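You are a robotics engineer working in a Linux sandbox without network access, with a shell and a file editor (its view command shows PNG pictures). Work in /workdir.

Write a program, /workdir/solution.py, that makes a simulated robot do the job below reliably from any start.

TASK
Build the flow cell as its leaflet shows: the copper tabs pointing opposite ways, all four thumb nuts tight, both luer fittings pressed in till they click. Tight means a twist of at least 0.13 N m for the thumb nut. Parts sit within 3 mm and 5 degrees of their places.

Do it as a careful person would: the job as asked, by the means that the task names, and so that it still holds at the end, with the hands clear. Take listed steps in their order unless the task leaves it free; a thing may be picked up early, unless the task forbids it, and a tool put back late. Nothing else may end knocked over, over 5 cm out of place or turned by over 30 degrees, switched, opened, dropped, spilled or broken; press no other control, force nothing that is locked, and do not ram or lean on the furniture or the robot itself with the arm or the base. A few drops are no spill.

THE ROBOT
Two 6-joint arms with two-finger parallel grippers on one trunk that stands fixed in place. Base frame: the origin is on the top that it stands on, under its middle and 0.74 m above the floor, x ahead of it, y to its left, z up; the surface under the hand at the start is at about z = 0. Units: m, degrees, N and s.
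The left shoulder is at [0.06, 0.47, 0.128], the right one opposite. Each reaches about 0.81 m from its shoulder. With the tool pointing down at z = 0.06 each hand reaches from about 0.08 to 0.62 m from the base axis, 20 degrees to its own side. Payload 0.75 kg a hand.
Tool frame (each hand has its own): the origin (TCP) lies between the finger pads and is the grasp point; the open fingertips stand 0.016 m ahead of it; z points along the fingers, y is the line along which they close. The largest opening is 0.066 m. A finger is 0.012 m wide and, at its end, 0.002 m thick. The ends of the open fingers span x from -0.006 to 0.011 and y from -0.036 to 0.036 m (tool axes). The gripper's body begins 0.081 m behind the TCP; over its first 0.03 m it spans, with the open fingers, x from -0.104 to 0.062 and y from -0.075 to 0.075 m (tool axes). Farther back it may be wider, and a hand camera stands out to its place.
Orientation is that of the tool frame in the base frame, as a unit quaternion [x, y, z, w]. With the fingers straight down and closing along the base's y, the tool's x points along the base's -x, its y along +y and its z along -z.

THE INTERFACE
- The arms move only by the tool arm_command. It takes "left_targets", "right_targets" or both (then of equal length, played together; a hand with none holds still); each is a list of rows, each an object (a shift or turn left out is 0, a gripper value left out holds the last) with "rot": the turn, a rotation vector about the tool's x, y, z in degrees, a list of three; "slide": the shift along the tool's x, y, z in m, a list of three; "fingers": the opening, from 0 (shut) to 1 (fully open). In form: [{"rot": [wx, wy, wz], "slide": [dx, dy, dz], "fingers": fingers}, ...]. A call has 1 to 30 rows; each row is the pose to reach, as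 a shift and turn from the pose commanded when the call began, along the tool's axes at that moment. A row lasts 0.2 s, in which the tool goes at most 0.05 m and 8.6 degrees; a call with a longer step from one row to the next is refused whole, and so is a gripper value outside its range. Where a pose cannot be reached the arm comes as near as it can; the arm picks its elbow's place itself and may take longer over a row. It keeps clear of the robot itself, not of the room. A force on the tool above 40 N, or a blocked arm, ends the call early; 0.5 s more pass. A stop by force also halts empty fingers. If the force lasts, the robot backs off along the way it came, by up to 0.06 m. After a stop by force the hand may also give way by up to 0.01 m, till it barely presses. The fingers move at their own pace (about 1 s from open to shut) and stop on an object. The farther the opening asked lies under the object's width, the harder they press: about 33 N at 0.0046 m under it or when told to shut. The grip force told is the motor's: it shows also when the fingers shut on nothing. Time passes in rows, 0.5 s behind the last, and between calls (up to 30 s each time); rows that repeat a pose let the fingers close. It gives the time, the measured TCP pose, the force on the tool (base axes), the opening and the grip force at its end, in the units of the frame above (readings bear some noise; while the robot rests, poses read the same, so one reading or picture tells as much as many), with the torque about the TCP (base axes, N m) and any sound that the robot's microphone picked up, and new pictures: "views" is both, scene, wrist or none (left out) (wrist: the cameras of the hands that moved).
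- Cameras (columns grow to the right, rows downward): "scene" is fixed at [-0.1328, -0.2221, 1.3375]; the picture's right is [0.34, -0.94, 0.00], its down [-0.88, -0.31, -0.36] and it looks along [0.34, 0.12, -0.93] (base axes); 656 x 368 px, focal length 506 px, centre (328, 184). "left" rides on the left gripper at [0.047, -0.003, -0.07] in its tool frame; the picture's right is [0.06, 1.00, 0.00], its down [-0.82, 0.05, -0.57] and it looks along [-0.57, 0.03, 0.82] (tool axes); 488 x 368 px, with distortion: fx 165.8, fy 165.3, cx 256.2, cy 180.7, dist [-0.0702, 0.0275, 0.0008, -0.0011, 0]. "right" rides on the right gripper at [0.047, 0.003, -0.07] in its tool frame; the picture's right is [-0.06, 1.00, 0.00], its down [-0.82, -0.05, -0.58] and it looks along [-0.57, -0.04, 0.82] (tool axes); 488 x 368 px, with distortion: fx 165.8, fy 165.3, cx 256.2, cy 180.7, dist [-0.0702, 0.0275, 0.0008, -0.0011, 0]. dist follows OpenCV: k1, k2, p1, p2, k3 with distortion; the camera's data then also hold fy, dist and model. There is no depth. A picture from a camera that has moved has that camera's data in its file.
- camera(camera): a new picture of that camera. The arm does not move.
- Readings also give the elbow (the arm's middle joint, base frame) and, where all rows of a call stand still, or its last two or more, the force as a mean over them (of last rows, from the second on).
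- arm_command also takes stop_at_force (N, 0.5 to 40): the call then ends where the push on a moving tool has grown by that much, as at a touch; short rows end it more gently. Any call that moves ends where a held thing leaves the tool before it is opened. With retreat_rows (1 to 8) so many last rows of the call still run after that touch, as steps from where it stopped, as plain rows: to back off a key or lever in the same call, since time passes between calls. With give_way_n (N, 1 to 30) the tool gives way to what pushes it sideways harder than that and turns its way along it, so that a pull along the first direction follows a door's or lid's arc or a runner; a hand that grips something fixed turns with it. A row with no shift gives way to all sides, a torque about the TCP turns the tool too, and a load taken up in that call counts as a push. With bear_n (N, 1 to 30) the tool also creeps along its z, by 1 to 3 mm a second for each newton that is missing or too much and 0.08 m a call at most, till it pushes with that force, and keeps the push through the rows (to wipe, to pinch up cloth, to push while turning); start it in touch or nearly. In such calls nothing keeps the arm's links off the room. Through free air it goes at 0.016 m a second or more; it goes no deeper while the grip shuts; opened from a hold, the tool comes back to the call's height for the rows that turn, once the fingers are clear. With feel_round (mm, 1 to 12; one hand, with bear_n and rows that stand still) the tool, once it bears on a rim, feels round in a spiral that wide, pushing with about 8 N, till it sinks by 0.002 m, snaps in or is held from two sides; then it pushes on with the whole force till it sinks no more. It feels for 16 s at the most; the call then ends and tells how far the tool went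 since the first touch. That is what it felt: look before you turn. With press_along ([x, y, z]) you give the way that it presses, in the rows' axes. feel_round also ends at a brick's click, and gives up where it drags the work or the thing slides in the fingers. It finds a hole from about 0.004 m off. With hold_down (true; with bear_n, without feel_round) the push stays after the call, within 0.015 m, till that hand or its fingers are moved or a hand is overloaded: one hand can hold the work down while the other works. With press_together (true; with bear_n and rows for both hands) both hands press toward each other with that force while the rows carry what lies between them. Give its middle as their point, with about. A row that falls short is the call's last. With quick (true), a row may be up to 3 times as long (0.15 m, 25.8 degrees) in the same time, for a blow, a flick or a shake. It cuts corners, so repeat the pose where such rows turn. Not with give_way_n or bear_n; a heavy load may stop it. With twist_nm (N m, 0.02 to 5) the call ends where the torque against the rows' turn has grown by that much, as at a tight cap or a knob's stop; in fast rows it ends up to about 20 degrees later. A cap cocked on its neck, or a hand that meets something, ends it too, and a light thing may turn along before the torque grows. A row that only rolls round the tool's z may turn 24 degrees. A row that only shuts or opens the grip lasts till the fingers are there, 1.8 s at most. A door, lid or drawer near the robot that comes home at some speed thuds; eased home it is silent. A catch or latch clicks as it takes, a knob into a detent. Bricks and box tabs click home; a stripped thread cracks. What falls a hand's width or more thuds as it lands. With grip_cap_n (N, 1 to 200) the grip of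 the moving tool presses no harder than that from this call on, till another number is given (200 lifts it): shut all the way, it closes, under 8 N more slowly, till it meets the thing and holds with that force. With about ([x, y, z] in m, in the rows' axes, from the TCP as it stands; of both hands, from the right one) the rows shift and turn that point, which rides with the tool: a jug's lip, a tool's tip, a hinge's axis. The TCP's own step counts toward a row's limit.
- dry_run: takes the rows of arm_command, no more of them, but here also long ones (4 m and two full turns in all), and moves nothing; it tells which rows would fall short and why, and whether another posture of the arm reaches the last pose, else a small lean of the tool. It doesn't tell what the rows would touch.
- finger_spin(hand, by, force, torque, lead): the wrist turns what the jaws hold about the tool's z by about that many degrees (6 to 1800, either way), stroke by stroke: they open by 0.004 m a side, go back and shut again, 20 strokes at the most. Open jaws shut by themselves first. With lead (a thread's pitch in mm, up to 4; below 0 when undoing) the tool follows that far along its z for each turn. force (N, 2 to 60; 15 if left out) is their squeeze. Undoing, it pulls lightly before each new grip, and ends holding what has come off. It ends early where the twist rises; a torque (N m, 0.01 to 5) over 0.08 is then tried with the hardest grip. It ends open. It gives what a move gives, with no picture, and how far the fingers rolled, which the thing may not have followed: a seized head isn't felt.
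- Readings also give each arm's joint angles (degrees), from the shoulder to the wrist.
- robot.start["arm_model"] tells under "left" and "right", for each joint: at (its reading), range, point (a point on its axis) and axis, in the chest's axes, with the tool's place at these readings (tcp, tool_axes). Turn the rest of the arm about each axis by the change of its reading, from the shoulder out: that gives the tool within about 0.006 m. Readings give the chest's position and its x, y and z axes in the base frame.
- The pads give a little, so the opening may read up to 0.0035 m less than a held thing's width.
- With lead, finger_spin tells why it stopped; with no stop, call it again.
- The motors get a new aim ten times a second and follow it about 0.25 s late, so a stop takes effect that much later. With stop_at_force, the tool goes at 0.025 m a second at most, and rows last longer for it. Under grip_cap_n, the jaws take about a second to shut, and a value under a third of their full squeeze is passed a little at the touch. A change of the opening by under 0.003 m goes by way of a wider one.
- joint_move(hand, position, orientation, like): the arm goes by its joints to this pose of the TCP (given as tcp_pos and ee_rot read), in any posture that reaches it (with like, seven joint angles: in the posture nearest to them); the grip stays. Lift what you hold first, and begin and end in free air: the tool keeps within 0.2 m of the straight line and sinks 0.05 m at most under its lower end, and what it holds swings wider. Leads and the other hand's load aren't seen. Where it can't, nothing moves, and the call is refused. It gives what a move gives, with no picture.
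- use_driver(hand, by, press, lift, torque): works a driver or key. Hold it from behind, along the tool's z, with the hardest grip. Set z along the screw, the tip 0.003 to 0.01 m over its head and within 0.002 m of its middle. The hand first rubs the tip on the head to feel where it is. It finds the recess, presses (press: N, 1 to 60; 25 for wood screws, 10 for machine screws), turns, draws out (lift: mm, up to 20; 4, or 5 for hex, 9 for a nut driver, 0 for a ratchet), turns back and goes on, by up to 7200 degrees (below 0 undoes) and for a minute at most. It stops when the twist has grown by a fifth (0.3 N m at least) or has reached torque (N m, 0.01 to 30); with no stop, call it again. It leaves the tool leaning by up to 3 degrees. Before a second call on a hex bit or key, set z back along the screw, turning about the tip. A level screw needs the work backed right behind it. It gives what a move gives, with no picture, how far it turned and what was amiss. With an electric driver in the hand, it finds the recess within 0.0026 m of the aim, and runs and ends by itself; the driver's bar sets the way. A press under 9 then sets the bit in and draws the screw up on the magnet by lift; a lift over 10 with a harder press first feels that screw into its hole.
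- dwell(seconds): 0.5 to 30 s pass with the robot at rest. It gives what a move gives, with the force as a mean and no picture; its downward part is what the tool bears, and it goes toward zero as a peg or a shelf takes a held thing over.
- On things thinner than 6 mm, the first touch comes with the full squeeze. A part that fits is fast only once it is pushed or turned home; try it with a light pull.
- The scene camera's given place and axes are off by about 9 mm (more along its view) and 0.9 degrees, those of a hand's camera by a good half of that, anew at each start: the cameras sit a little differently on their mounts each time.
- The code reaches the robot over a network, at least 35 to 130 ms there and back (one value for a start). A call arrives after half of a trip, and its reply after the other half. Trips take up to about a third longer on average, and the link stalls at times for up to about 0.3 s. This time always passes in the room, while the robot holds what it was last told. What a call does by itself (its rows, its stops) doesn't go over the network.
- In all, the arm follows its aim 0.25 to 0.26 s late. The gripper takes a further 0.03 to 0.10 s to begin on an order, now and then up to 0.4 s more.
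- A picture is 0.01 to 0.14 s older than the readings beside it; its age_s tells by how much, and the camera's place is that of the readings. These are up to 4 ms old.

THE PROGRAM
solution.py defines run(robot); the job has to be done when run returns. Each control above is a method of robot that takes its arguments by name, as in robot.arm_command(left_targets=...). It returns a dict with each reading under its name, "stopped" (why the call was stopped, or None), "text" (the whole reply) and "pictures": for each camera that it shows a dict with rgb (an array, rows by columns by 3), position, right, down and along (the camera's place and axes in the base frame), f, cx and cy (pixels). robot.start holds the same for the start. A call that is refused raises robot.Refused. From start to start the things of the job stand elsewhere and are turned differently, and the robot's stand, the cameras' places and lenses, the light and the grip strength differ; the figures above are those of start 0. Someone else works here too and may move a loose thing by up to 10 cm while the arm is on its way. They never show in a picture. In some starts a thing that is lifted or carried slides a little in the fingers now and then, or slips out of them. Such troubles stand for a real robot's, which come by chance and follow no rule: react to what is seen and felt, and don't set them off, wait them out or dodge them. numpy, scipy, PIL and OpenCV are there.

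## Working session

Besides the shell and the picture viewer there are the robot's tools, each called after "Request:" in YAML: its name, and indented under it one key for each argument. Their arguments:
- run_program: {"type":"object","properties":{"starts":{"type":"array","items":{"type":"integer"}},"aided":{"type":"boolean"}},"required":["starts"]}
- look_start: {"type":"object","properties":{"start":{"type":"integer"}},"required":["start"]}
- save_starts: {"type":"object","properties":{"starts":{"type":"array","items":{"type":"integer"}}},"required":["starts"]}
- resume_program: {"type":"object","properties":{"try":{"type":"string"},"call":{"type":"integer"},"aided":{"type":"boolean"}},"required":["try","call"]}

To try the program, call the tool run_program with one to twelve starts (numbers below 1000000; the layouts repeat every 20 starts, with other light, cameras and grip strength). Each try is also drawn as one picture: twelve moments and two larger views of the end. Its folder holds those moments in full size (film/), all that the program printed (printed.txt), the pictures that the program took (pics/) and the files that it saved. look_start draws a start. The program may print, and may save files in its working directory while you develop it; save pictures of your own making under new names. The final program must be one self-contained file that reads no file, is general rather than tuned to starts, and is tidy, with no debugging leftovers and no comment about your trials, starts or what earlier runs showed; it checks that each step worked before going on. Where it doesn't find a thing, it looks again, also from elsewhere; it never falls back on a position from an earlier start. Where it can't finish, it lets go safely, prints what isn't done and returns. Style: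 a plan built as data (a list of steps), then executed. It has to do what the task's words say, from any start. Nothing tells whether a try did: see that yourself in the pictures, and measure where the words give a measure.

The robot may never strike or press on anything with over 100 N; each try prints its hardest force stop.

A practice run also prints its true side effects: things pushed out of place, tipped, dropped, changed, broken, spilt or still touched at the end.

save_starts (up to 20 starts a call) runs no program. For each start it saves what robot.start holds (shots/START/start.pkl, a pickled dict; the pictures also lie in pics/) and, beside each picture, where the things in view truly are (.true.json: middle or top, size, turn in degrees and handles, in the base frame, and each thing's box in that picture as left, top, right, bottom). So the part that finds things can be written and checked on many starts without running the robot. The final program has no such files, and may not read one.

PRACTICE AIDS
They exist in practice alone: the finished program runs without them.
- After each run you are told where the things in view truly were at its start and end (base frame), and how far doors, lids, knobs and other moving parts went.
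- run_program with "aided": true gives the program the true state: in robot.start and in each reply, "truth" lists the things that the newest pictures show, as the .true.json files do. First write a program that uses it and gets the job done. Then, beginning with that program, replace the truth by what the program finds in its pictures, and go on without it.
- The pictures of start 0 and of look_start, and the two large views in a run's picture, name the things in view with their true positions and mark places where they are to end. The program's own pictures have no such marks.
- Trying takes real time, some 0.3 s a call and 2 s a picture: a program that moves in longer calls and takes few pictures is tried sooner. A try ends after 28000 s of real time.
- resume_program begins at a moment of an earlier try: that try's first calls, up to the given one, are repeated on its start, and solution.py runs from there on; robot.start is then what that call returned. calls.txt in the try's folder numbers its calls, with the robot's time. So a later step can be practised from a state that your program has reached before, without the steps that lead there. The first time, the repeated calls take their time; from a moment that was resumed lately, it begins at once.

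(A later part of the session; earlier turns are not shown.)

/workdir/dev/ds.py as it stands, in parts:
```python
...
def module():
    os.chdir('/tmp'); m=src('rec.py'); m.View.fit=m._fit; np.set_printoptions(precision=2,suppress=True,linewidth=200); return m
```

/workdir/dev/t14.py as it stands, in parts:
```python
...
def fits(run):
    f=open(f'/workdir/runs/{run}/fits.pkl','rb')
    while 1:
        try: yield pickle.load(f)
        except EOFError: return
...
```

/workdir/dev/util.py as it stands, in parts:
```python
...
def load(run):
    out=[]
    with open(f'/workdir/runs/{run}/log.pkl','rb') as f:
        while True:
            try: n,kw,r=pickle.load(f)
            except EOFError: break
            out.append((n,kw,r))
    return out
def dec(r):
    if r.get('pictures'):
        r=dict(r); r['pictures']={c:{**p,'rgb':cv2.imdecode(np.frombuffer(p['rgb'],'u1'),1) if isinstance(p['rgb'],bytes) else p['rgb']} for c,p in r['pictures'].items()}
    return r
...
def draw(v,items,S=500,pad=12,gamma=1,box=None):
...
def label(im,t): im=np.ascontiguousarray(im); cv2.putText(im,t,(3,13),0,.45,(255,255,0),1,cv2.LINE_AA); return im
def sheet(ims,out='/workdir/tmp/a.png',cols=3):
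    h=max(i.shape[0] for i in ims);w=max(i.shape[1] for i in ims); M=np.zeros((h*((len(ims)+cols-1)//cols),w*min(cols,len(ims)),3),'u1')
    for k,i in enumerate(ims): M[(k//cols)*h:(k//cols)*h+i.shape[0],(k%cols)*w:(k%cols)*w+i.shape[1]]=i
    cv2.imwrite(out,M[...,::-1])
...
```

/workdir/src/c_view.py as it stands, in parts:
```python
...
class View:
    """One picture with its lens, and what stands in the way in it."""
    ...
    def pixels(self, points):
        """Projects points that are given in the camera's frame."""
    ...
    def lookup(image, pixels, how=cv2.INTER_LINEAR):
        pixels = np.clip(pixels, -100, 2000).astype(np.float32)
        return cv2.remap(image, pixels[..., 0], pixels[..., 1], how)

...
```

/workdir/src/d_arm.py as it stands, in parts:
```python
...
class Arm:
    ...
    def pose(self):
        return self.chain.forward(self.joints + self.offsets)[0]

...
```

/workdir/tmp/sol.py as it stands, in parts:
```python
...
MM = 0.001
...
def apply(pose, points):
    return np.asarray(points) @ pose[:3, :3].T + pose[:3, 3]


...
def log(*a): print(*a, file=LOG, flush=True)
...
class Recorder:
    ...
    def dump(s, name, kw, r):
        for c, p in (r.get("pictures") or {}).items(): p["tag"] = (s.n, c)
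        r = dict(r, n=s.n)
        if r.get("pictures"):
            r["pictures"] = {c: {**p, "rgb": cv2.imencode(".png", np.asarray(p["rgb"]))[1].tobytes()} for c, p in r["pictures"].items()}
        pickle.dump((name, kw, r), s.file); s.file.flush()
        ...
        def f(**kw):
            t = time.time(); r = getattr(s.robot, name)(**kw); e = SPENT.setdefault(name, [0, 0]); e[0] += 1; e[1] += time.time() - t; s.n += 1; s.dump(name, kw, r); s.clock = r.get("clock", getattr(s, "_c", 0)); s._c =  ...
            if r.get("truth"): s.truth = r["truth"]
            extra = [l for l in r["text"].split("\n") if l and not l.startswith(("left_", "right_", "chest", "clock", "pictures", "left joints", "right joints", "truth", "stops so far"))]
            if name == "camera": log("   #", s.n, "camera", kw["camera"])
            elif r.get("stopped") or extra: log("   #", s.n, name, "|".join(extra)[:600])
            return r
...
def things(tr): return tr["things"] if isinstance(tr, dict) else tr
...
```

```bash
cd /workdir && cat dev/rec.py dev/build.py dev/ed.py dev/tr.sh dev/steps.py; cat dev/t16.py; cat dev/ds.py dev/util.py
```

```text
# ---- dev only
import pickle, sys, time
np.set_printoptions(precision=1, suppress=True, linewidth=200)
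LOG = open("trace.txt", "w")
FITS = open("fits.pkl", "wb")
def log(*a): print(*a, file=LOG, flush=True)
def show(T):
    x = untwist(T); return np.r_[x[:3] * 1000, np.degrees(x[3:])].round(1)
def xyz(T): return np.r_[T[:3, 3] * 1000, heading(T), lean(T)].round(1)
T0, SPENT = time.time(), {}
_fit, _init = View.fit, View.__init__
def _init2(s, picture):
    _init(s, picture); s.tag = picture.get("tag")
def _fit2(s, pose, shape, spread, *a, **k):
    f = _fit(s, pose, shape, spread, *a, **k)
    E = shape(inverse(f.pose)[:3, 3]); E = E[s.shows(apply(f.pose, E[None, :, :3]))[0] & (E[:, 6] > 0)]
    pickle.dump((s.tag, getattr(getattr(shape, "__self__", None), "kind", "other"), pose, f.pose, E.astype("f4"), f.support, 100 * f.shown), FITS); FITS.flush()
    return f
View.fit, View.__init__ = _fit2, _init2
class Recorder:
    def __init__(s, robot):
        s.robot, s.start, s.Refused, s.calls = robot, robot.start, robot.Refused, []
        s.file = open("log.pkl", "wb"); s.n = s.base = s._c = s.clock = 0; s.truth = robot.start.get("truth")
        s.dump("start", {}, robot.start)
    def dump(s, name, kw, r):
        for c, p in (r.get("pictures") or {}).items(): p["tag"] = (s.n, c)
        r = dict(r, n=s.n)
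        if r.get("pictures"):
            r["pictures"] = {c: {**p, "rgb": cv2.imencode(".png", np.asarray(p["rgb"]))[1].tobytes()} for c, p in r["pictures"].items()}
        pickle.dump((name, kw, r), s.file); s.file.flush()
    def __getattr__(s, name):
        def f(**kw):
            t = time.time(); r = getattr(s.robot, name)(**kw); e = SPENT.setdefault(name, [0, 0]); e[0] += 1; e[1] += time.time() - t; s.n += 1; s.dump(name, kw, r); s.clock = r.get("clock", getattr(s, "_c", 0)); s._c = s.clock
            if r.get("truth"): s.truth = r["truth"]
            extra = [l for l in r["text"].split("\n") if l and not l.startswith(("left_", "right_", "chest", "clock", "pictures", "left joints", "right joints", "truth", "stops so far"))]
            if name == "camera": log("   #", s.n, "camera", kw["camera"])
            elif r.get("stopped") or extra: log("   #", s.n, name, "|".join(extra)[:600])
            return r
        return f
KIND = {"copper collector": "copper", "graphite electrode": "graphite", "flow frame": "frame", "membrane plate": "membrane", "carbon felt block": "felt", "thumb nut": "nut", "cell base": "cell", "luer fitting": "luer"}
def things(tr): return tr["things"] if isinstance(tr, dict) else tr
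def truth_parts(tr):
    out = []
    for t in things(tr):
        k = KIND.get(t["name"], t["name"]); T = level((*t["centre"][:2], t["foot_top_z"][0]), t["yaw"])
        if k == "copper": T = T @ frame((-0.01, 0, 0))
        out.append(Cell(k, T) if k == "cell" else Part(k, T))
    return out
def near_truth(robot, T, kind=None, r=0.07):
    for t in things(robot.truth or []):
        if np.hypot(*(np.array(t["centre"][:2]) - T[:2, 3])) < r and (kind is None or KIND.get(t["name"], t["name"]) in (kind, "cell")): log("      truth", t["name"], t["centre"], t["yaw"], t["tilt"], t["foot_top_z"])
def _enc(o, memo):
    if isinstance(o, (Recorder, View)): return ("@", None, type(o).__name__, None)
    if type(o).__name__ in ("Part", "Cell", "Arm", "Chain", "Builder", "Choice"):
        if id(o) in memo: return ("@", id(o), None, None)
        memo.add(id(o)); return ("@", id(o), type(o).__name__, _enc({k: v for k, v in o.__dict__.items() if k != "reply"}, memo))
    if isinstance(o, dict): return ("@d", [(_enc(k, memo), _enc(v, memo)) for k, v in o.items()])
    if isinstance(o, (list, tuple)): return ("@l" if isinstance(o, list) else "@t", [_enc(x, memo) for x in o])
    return o
def _dec(o, memo, robot):
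    if not isinstance(o, tuple): return o
    if o[0] == "@d": return dict((_dec(k, memo, robot), _dec(v, memo, robot)) for k, v in o[1])
    if o[0] in ("@l", "@t"): return (list if o[0] == "@l" else tuple)(_dec(x, memo, robot) for x in o[1])
    if o[1] is None: return robot if o[2] == "Recorder" else None
    if o[2] is None: return memo[o[1]]
    c = globals()[o[2]]; x = memo[o[1]] = c.__new__(c); x.__dict__.update(_dec(o[3], memo, robot)); return x
def save(b, done=0):
    n = b.robot.n
    pickle.dump((_enc(b, set()), done), open(f"state{n}.pkl", "wb"))
    log("SAVED", n, "clock", b.robot.clock, "real", round(time.time() - T0), "cpu", round(time.process_time()), {k: (v[0], round(v[1])) for k, v in SPENT.items()})
def restore(robot, run, call):
    e, done = pickle.load(open(f"/workdir/runs/{run}/state{call}.pkl", "rb")); robot.n = call
    b = _dec(e, {}, robot); b.done = done
    for a in b.arms: a.reply = {"stopped": None, a.side + "_wrist_force": [0, 0, 0]}
    return b
RESUME = None
def resumed(robot):
    b = restore(robot, *RESUME[:2]); b.__dict__.setdefault("dips", 0)
    for a in b.arms: a.__dict__.setdefault("idle", 0.0)
    return b
def resume_steps(b, steps):
    if not RESUME: return 0, steps
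    done = steps.index(RESUME[3]) if len(RESUME) > 3 else b.done
    return done, steps[:done + (RESUME[2] if len(RESUME) > 2 else 99)]
def all_truth(b):
    for t in things(b.robot.truth or []): log("      truth", t["name"], t["centre"], t["yaw"], t["tilt"], t["foot_top_z"])
def trouble_hook(b, done):
    save(b, done)
    if b.robot.truth:
        b.robot.camera(camera="scene"); log("      truth:", [(KIND.get(t["name"], t["name"]), np.round(np.array(t["centre"]) * 1000).astype(int).tolist(), t["yaw"], t["tilt"]) for t in things(b.robot.truth) if t["foot_top_z"][0] < 0.02 or t["tilt"] > 2])
def end_hook(b):
    if b.robot.truth: b.robot.camera(camera="scene"); all_truth(b)
import sys,glob
code=''.join(open(f).read() for f in sorted(glob.glob('/workdir/src/*.py')))
if sys.argv[1:]==['final']:
    code=''.join(l for l in code.splitlines(True) if not l.rstrip().endswith('#dev'))
else:
    code=code.replace('builder = Builder(robot)','builder = resumed(robot) if RESUME else Builder(robot)')
    code+=''.join(open('/workdir/dev/'+n).read() if n.endswith('.py') else n+'\n' for n in ['rec.py']+sys.argv[1:])
open('/workdir/solution.py','w').write(code); compile(code,'solution.py','exec'); print(len(code.splitlines()),'lines')
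def edit(p, *pairs):
    p='/workdir/src/'+p; s=open(p).read()
    for a,b in pairs:
        assert s.count(a)==1,(p,a,s.count(a))
        s=s.replace(a,b)
    open(p,'w').write(s)
def swap(p, start, end, new):
    p='/workdir/src/'+p; s=open(p).read(); assert s.count(start)==1,(start,s.count(start)); a=s.index(start); b=s.index(end,a+1) if end else len(s)
    open(p,'w').write(s[:a]+new+s[b:])
#!/bin/bash
# tr.sh RUN [from-pattern] [n] : compact trace
awk '/ camera /{n=$2; next} /^      ->|settle|SAVED/{next} /^   load/{l=" | load " $2 " " $3; next} /^   learn/{printf "%s learn %s %s %s %s%s\n", n,$2,$3,$4,$5,l; l=""; next} /NOT SEEN/{print n, $0 l; l=""; next} {print}' /workdir/runs/$1/trace.txt | tr -s ' ' | cut -c1-190
import sys,re
for run in sys.argv[1:]:
    out=[];cur=None
    for l in open(f'/workdir/runs/{run}/trace.txt'):
        if l.startswith('STEP'):
            w=l.split(); name=' '.join(w[1:w.index('attempt')])
            if cur and cur[0]==name: cur[2]+=1
            else: cur=[name,0,1,'']; out.append(cur)
        elif l.startswith('   dip'): cur[1]+=1
        elif l.startswith('   pat'): cur[1]+=1
        elif l.startswith('CHOICE'): w=l.split(); i=w.index('tilt'); cur[3]=w[i-2][0].upper()+w[i+1]
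    print(run,' '.join(f"{n.replace('stack ','').replace('inlay ','').replace('put_on ','n').replace('press_in ','L').replace('bed_down ','bed:')[:8]}({c}):{d}"+(f"x{a}" if a>1 else '') for n,d,a,c in out if d or a>1))
from ds import *
m=module(); MM=m.MM
for k in m.TOPPLED: print(k,m.show(m.tipped(k)),len(m.top_face(k)))
cases=[('027_start61',405),('027_start61',401),('027_start61',412),('027_start61',419),('027_start64',590),('027_start64',587),('027_start64',598)]
D=[]
for run,n in cases:
    F=[f for f in fits(run) if f[0] and f[0][0]==n and f[1]=='nut']; f=max(F,key=lambda f:f[5])
    e=[e for e in load(run) if e[2].get('n')==n][0]; v=m.View(dec(e[2])['pictures'][f[0][1]]); D.append((v,f[3]))
for r in (5,5.5,6,6.5):
    for h in (4,5,6):
        m.PROFILES['nut']=np.array([(r,0,h),(10.2,h,16)])*MM
        p=m.Part('upturned nut',None)
        S=[v.grope(T,p.edges,m.spread_of(3,2),300) for v,T in D]
        print(r,h,np.array([s.support for s in S]),round(np.mean([s.support for s in S]),3))
from util import *
import zlib,glob
def records(m,run,what):
    L={e[2].get('n',i):e[2] for i,e in enumerate(load(run))}
    alltruth=[]
    for r in L.values():
        if r.get('truth'): alltruth+=[p for p in m.truth_parts(r['truth']) if p.pose[2,3]<.017]
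    f=open(f'/workdir/tmp/ds/{run}.pkl','rb')
    while True:
        try: e=pickle.load(f)
        except Exception: return
        if e[0]!=what: continue
        n,c=e[1]['tag']; v=m.View(dec(L[n])['pictures'][c]); v.pose=e[1]['pose']; v.covers=e[1]['covers']
        v.clear=np.frombuffer(zlib.decompress(e[1]['clear']),'u1').reshape(v.clear.shape).astype('f4')
        yield n,c,v,e[2:],m.truth_parts(L[n]['truth']),alltruth
def part(m,p):
    return m.Cell(p[0],p[1],1.0,[m.Part(*q) for q in p[2]]) if p[2] is not None else m.Part(p[0],p[1])
def runs(): return [os.path.basename(f)[:-4] for f in sorted(glob.glob('/workdir/tmp/ds/*.pkl'))]
def module():
    os.chdir('/tmp'); m=src('rec.py'); m.View.fit=m._fit; np.set_printoptions(precision=2,suppress=True,linewidth=200); return m
import pickle,cv2,numpy as np,os,sys
def load(run):
    out=[]
    with open(f'/workdir/runs/{run}/log.pkl','rb') as f:
        while True:
            try: n,kw,r=pickle.load(f)
            except EOFError: break
            out.append((n,kw,r))
    return out
def dec(r):
    if r.get('pictures'):
        r=dict(r); r['pictures']={c:{**p,'rgb':cv2.imdecode(np.frombuffer(p['rgb'],'u1'),1) if isinstance(p['rgb'],bytes) else p['rgb']} for c,p in r['pictures'].items()}
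    return r
def src(*names):
    import glob,types
    m=types.ModuleType('sol'); sys.modules['sol']=m
    code=''.join(open(f).read() for f in sorted(glob.glob('/workdir/src/*.py')))+''.join(open('/workdir/dev/'+n).read() for n in names)
    open('/workdir/tmp/sol.py','w').write(code); exec(compile(code,'/workdir/tmp/sol.py','exec'),m.__dict__); return m
def draw(v,items,S=500,pad=12,gamma=1,box=None):
    U=[v.pixels(E[:,:3]@T[:3,:3].T+T[:3,3]) for T,E in items]
    if box is None:
        A=np.vstack(U); x0,y0=np.maximum(A.min(0)-pad,0).astype(int); x1,y1=(A.max(0)+pad).astype(int)
    else: x0,y0,x1,y1=box
    c=v.rgb[y0:y1,x0:x1]
    if c.size==0: c=v.rgb; x0=y0=0
    c=((c/255.)**gamma*255).astype('u1'); S=S/max(c.shape[:2])
    im=cv2.resize(c,None,fx=S,fy=S,interpolation=cv2.INTER_CUBIC)
    for k,uv in enumerate(U):
        for u in np.clip(uv,-999,999): cv2.circle(im,tuple(np.round(((u-(x0,y0)+.5)*S-.5)*16).astype(int).tolist()),12,[(0,255,0),(0,0,255),(255,0,255),(0,255,255)][k%4],-1,cv2.LINE_AA,4)
    return im
def label(im,t): im=np.ascontiguousarray(im); cv2.putText(im,t,(3,13),0,.45,(255,255,0),1,cv2.LINE_AA); return im
def sheet(ims,out='/workdir/tmp/a.png',cols=3):
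    h=max(i.shape[0] for i in ims);w=max(i.shape[1] for i in ims); M=np.zeros((h*((len(ims)+cols-1)//cols),w*min(cols,len(ims)),3),'u1')
    for k,i in enumerate(ims): M[(k//cols)*h:(k//cols)*h+i.shape[0],(k%cols)*w:(k%cols)*w+i.shape[1]]=i
    cv2.imwrite(out,M[...,::-1])
def fits(run):
    F=[]; f=open(f'/workdir/runs/{run}/fits.pkl','rb')
    while True:
        try: F.append(pickle.load(f))
        except EOFError: return F
```

```bash
cd /workdir && df -h . | tail -1; ls runs | tr '\n' ' ' | cut -c1-1500; echo; cat dev/v2.py dev/f2.py
```

```text
/dev/vda        252G  5.7G   76G   7% /
002_start1 003_start0 004_start0 005_start1 005_start2 005_start5 005_start8 006_start6 007_start3 007_start6 008_start0 009_start0 010_start0 010_start1 011_start1 011_start2 012_start1 013_start1 014_start1 015_start1 016_start1 017_start1 018_start1 019_start1 020_start1 021_start1 022_start1 022_start12 022_start19 022_start6 023_start24 023_start27 023_start29 023_start30 023_start31 023_start33 023_start34 023_start35 023_start36 023_start37 023_start38 023_start40 024_start1 025_start41 025_start43 025_start46 025_start47 025_start49 025_start50 025_start52 025_start54 025_start55 025_start56 025_start57 025_start59 026_start60 026_start63 026_start69 026_start72 027_start103 027_start61 027_start62 027_start64 027_start65 027_start66 027_start67 027_start68 027_start70 027_start74 027_start75 027_start83 

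from util import *
run=sys.argv[1]; want=[int(x) for x in sys.argv[2].split(',')]; x0,y0,x1,y1=map(int,sys.argv[3].split(',')); S=float(sys.argv[5])
L={e[2].get('n',i):e for i,e in enumerate(load(run))}; ims=[]
for n in want:
    for c,p in dec(L[n][2]).get('pictures',{}).items(): ims.append(label(cv2.resize(p['rgb'][y0:y1,x0:x1],None,fx=S,fy=S,interpolation=cv2.INTER_CUBIC),f'{n} {c}'))
sheet(ims,cols=int(sys.argv[4]))
# f2.py run calls x0,y0,x1,y1 cols size : all best fits drawn in a fixed box
from util import *
m=src(); run=sys.argv[1]; want=set()
for a in sys.argv[2].split(','):
    a=a.split('-'); want|=set(range(int(a[0]),int(a[-1])+1))
box=tuple(map(int,sys.argv[3].split(','))); cols=int(sys.argv[4]); S=int(sys.argv[5])
L={e[2].get('n',i):e for i,e in enumerate(load(run))}; F={}
for e in fits(run):
    if e[0] and e[0][0] in want:
        d=F.setdefault(e[0],{})
        if e[1] not in d or e[5]>d[e[1]][5]: d[e[1]]=e
ims=[]
for n in sorted(want):
    if n not in L or not L[n][2].get('pictures'): continue
    for c,p in dec(L[n][2])['pictures'].items():
        v=m.View(p); es=[e for e in F.get((n,c),{}).values() if len(e[4])]
        ims.append(label(draw(v,[(e[3],e[4]) for e in es],S=S,box=box,gamma=.7),f'{n} '+' '.join(f'{e[1]} {e[5]:.2f}/{e[6]:.0f}' for e in es)))
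sheet(ims,cols=cols)
```

```bash
cd /workdir/dev && cat > t17.py <<'E'
from ds import *
m=module(); MM=m.MM
ims=[]
for run,ns in [('027_start61',(401,405,412,419)),('027_start64',(587,590,598))]:
    FF=fits(run); L=load(run)
    for n in ns:
        F=[f for f in FF if f[0] and f[0][0]==n and f[1]=='nut']; f=max(F,key=lambda f:f[5])
        e=[e for e in L if e[2].get('n')==n][0]; v=m.View(dec(e[2])['pictures'][f[0][1]])
        c=v.pixels(m.apply(f[3],[(0,0,.008)]))[0]; r=int(v.focal[0]*.017/np.linalg.norm(f[3][:3,3]))+3
        box=(int(c[0]-r),int(c[1]-r),int(c[0]+r),int(c[1]+r))
        ims.append(label(draw(v,[],300,box=box),f'{run[4:]} {n} d={np.linalg.norm(f[3][:3,3])*1000:.0f}'))
run='027_start61'; FF=fits(run); L=load(run)
ns=sorted({f[0][0] for f in FF if f[0] and f[1]=='nut'})[:5]
for n in ns:
        F=[f for f in FF if f[0] and f[0][0]==n and f[1]=='nut']; f=max(F,key=lambda f:f[5])
        e=[e for e in L if e[2].get('n')==n][0]; v=m.View(dec(e[2])['pictures'][f[0][1]])
        c=v.pixels(m.apply(f[3],[(0,0,.008)]))[0]; r=int(v.focal[0]*.017/np.linalg.norm(f[3][:3,3]))+3
        box=(int(c[0]-r),int(c[1]-r),int(c[0]+r),int(c[1]+r))
        ims.append(label(draw(v,[],300,box=box),f'UP {n} d={np.linalg.norm(f[3][:3,3])*1000:.0f}'))
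sheet(ims,cols=4)
E
python3 t17.py
```

```text
(no output)
```

View /workdir/tmp/a.png

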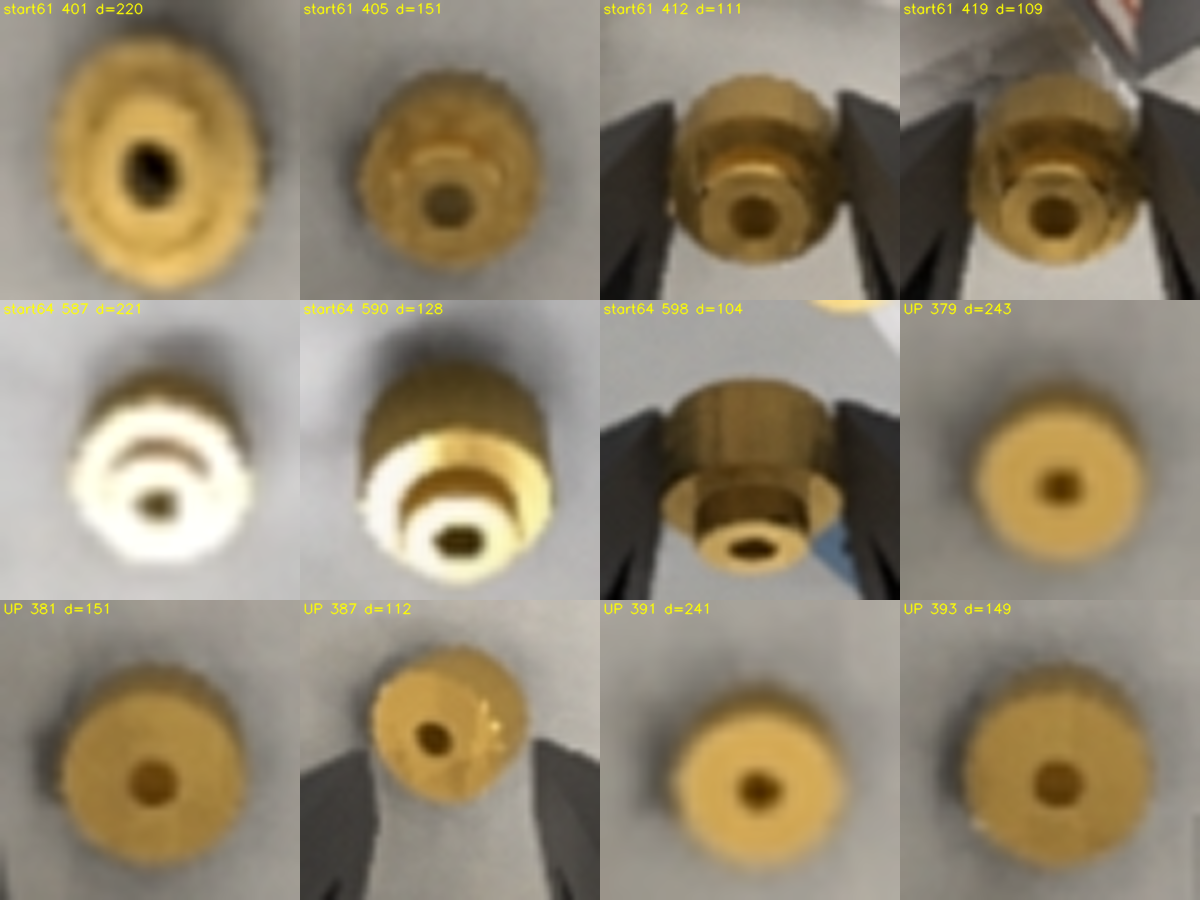

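```bash
cd /workdir && grep -H "DROP" runs/02[3-7]*/trace.txt | tr -s ' ' | cut -c6-200; for r in 023 025 026 027; do echo $r $(cat runs/${r}_*/trace.txt | grep -c "   width") $(ls -d runs/${r}_* | wc -l); done; python3 - <<'E'
import json,glob
t=json.load(open(glob.glob('/workdir/shots/1/pics/*scene*.true.json')[0]))
for x in (t['things'] if isinstance(t,dict) else t): print(x['name'],x['centre'],x.get('size'),x.get('yaw'),x.get('foot_top_z'))
E
```

```text
025_start41/trace.txt: DROP end plate from [314.5 180.4 14.9 71.2 0. ] at [ 313.9 184.2 69.3 -109. 152.2] None stopped in row 7 (left hand): the held thing left the tool; the commanded pose is no
025_start43/trace.txt: DROP luer from [ 433. -262.5 -0.2 0. 0.1] at [ 436.2 -262.2 37.9 30.7 179.2] None stopped in row 4 (right hand): the held thing left the tool; the commanded pose is now the
025_start57/trace.txt: DROP graphite from [ 251.1 -417.4 15. 95.3 0. ] at [ 250.2 -413.7 67.2 95.4 179.4] None None
027_start61/trace.txt: DROP frame from [ 341.3 -271.1 14.9 90.3 0. ] at [371.9 -95.4 158.7 90.7 179.4] thud stopped in row 11 (right hand): the held thing left the tool; the commanded pose is now
027_start61/trace.txt: DROP nut from [ 385.1 -174.3 -2.2 -0.1 0. ] at [ 384.3 -174.9 57.7 29.6 179.4] None stopped in row 1 (right hand): the held thing left the tool; the commanded pose is now t
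027_start61/trace.txt: DROP nut from [ 456.3 -158.8 -1.3 -0.1 0. ] at [ 454.9 -161. 57.2 30. 179.4] None None
027_start64/trace.txt: DROP end plate from [304.3 240.3 15.2 92.4 0.1] at [304.7 243.8 70.9 -87. 160.2] None stopped in row 6 (left hand): the held thing left the tool; the commanded pose is now 
027_start64/trace.txt: DROP nut from [411.8 -18.2 -1. 0. 0. ] at [379.6 -23. 142.4 -70.9 152. ] thud stopped in row 9 (left hand): the held thing left the tool; the commanded pose is now the meas
027_start70/trace.txt: DROP graphite from [447.9 170.4 15.1 94.5 0.1] at [446.1 168.3 64.9 -85.6 170.3] None stopped in row 7 (left hand): the held thing left the tool; the commanded pose is now 
023 0 12
025 348 12
026 288 4
027 771 12
cell base [0.239, -0.125, 0.041] [0.124, 0.092, 0.082] -89.0 [0.0, 0.082]
copper collector [0.234, 0.219, 0.016] [0.11, 0.058, 0.002] 70.0 [0.015, 0.017]
graphite electrode [0.26, -0.275, 0.018] [0.09, 0.058, 0.005] -90.0 [0.015, 0.02]
gasket [0.273, 0.062, 0.016] [0.09, 0.058, 0.002] -110.0 [0.015, 0.017]
flow frame [0.188, 0.092, 0.019] [0.09, 0.058, 0.008] -110.0 [0.015, 0.023]
membrane plate [0.26, -0.4, 0.016] [0.09, 0.058, 0.002] -90.0 [0.015, 0.017]
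flow frame [0.35, -0.275, 0.019] [0.09, 0.058, 0.008] -90.0 [0.015, 0.023]
gasket [0.4, 0.149, 0.016] [0.09, 0.058, 0.002] -110.0 [0.015, 0.017]
graphite electrode [0.357, 0.031, 0.018] [0.09, 0.058, 0.005] -110.0 [0.015, 0.02]
copper collector [0.35, -0.41, 0.016] [0.11, 0.058, 0.002] -90.0 [0.015, 0.017]
end plate [0.315, 0.179, 0.02] [0.09, 0.058, 0.01] -110.0 [0.015, 0.025]
carbon felt block [0.44, -0.275, 0.019] [0.043, 0.027, 0.007] -90.0 [0.015, 0.022]
thumb nut [0.395, -0.177, 0.008] [0.021, 0.021, 0.016] 164.0 [0.0, 0.016]
thumb nut [0.465, -0.164, 0.008] [0.021, 0.021, 0.016] 155.0 [0.0, 0.016]
thumb nut [0.319, -0.175, 0.008] [0.021, 0.021, 0.016] 44.0 [0.0, 0.016]
thumb nut [0.365, -0.112, 0.008] [0.021, 0.021, 0.016] 125.0 [0.0, 0.016]
```

View /workdir/start0/pics/000_scene.png

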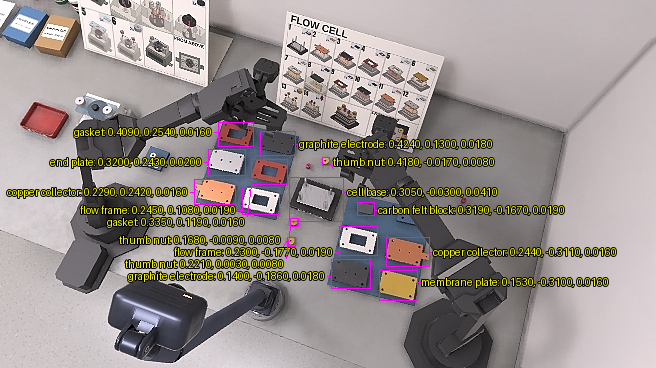

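```bash
cd /workdir/dev && cat > t18.py <<'E'
# collects nut crops: (run, n, picture, pose before the camera, support, truth tilt, height)
from ds import *
m=module(); MM=m.MM
out=[]
for run in sorted(os.listdir('/workdir/runs')):
    if not any(run.startswith(p) for p in sys.argv[2:]): continue
    try: FF=fits(run)
    except Exception as e: print(run,e); continue
    best={}
    for f in FF:
        if f[0] and f[1].endswith('nut'):
            d=best.setdefault(f[0],{})
            if f[1] not in d or f[5]>d[f[1]][5]: d[f[1]]=f
    L={e[2].get('n'):e[2] for e in load(run)}
    for (n,c),d in best.items():
        f=max(d.values(),key=lambda f:f[5]); r=L[n]
        if f[5]<.5 or not r.get('truth'): continue
        p=r['pictures'][c]; v=m.View(dec(r)['pictures'][c]); T=v.pose@f[3]
        tr=[t for t in m.things(r['truth']) if t['name']=='thumb nut']
        if not tr: continue
        t=min(tr,key=lambda t:np.linalg.norm(np.array(t['centre'])-T[:3,3]))
        if np.linalg.norm(np.array(t['centre'])-T[:3,3])>.05: continue
        out.append((run,n,{k:v_ for k,v_ in p.items()},f[1],f[3],f[5],t['tilt'],t['centre'][2],r[c+'_grip_width']))
pickle.dump(out,open('/workdir/tmp/'+sys.argv[1],'wb')); print(len(out))
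import collections; print(collections.Counter((int(round(o[6]/10)*10),o[7]>.02) for o in out))
E
time python3 t18.py nuts1.pkl 025 026 027
```

```text
Traceback (most recent call last):
  File "/workdir/dev/t18.py", line 23, in <module>
    out.append((run,n,{k:v_ for k,v_ in p.items()},f[1],f[3],f[5],t['tilt'],t['centre'][2],r[c+'_grip_width']))
                                                                                           ~^^^^^^^^^^^^^^^^^
KeyError: 'right_grip_width'

real	0m1.690s
user	0m1.502s
sys	0m0.348s
```

```bash
cd /workdir/dev && sed -i "s/,r\[c+'_grip_width'\]))/,np.linalg.norm(f[3][:3,3])))/" t18.py && time python3 t18.py nuts1.pkl 025 026 027
```

```text
640
Counter({(0, True): 443, (0, False): 183, (180, True): 10, (180, False): 4})
real	0m17.783s
user	0m14.296s
sys	0m2.651s
```

```bash
cd /workdir/dev && cat > t19.py <<'E'
from ds import *
m=module(); MM=m.MM
D=pickle.load(open('/workdir/tmp/nuts1.pkl','rb'))
def ringed(v,T,lo=4.2,hi=8.4):
    a=np.linspace(0,2*np.pi,24,endpoint=False)[:,None]; r=np.linspace(lo,hi,9)*MM
    P=np.dstack([r*np.cos(a),r*np.sin(a),np.full((24,9),.016)])
    I=np.log(v.lookup(v.image,v.pixels(m.apply(T,P)),cv2.INTER_CUBIC).mean(2)+20)
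    # departure from a straight line along each ray
    A=np.c_[np.ones(9),np.arange(9)]; res=I-(A@np.linalg.lstsq(A,I.T,rcond=None)[0]).T
    return np.percentile(np.ptp(res,axis=1),70), np.percentile(np.ptp(I,axis=1),70)
R=[]
for run,n,p,k,T,s,tilt,z,d in D:
    v=m.View({**p,'rgb':cv2.imdecode(np.frombuffer(p['rgb'],'u1'),1)})
    R.append((tilt>90,d*1000,z,s,*ringed(v,T),*ringed(v,T,4.8,7.8)))
R=np.array(R)
for lo,hi in ((0,122),(122,170),(170,210),(210,400)):
    S=R[(R[:,1]>=lo)&(R[:,1]<hi)]
    print(lo,hi,(S[:,0]==0).sum())
    print(' upright pct 50,90,99,100'); print((np.percentile(S[S[:,0]==0][:,4:],[50,90,99,100],axis=0).T*100).round(1).tolist())
    print(' upturned',(S[S[:,0]==1][:,4:].T*100).round(1).tolist())
E
python3 t19.py
```

```text
0 122 451
 upright pct 50,90,99,100
[[2.8, 4.6, 6.2, 10.9], [7.5, 14.5, 21.4, 28.6], [1.7, 2.8, 4.4, 7.4], [4.7, 10.0, 16.2, 19.4]]
 upturned [[22.4, 22.0, 28.3, 27.2, 23.5, 47.3, 32.2, 35.6, 34.0, 35.0], [61.7, 54.3, 61.9, 59.6, 52.7, 72.3, 80.6, 80.1, 80.7, 77.0], [15.6, 14.7, 18.0, 16.7, 17.8, 31.4, 20.7, 16.5, 22.1, 28.6], [48.2, 47.8, 43.2, 41.9, 49.1, 56.4, 75.4, 63.9, 79.1, 65.1]]
122 170 80
 upright pct 50,90,99,100
[[1.9, 2.9, 4.0, 6.1], [4.0, 6.8, 10.8, 11.2], [1.1, 1.9, 2.7, 3.5], [2.8, 5.2, 7.7, 9.1]]
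 upturned [[16.8, 35.6], [23.5, 82.6], [9.2, 27.6], [14.1, 80.5]]
170 210 13
 upright pct 50,90,99,100
[[2.1, 2.7, 2.7, 2.7], [3.1, 4.0, 4.4, 4.5], [1.0, 1.3, 1.3, 1.3], [1.5, 2.5, 3.2, 3.3]]
 upturned [[], [], [], []]
210 400 82
 upright pct 50,90,99,100
[[3.4, 5.4, 8.4, 12.5], [5.1, 7.6, 17.2, 44.8], [1.2, 2.1, 3.8, 6.6], [2.1, 3.6, 10.8, 35.5]]
 upturned [[15.1, 17.3], [25.6, 37.6], [11.0, 8.5], [22.8, 26.7]]
```

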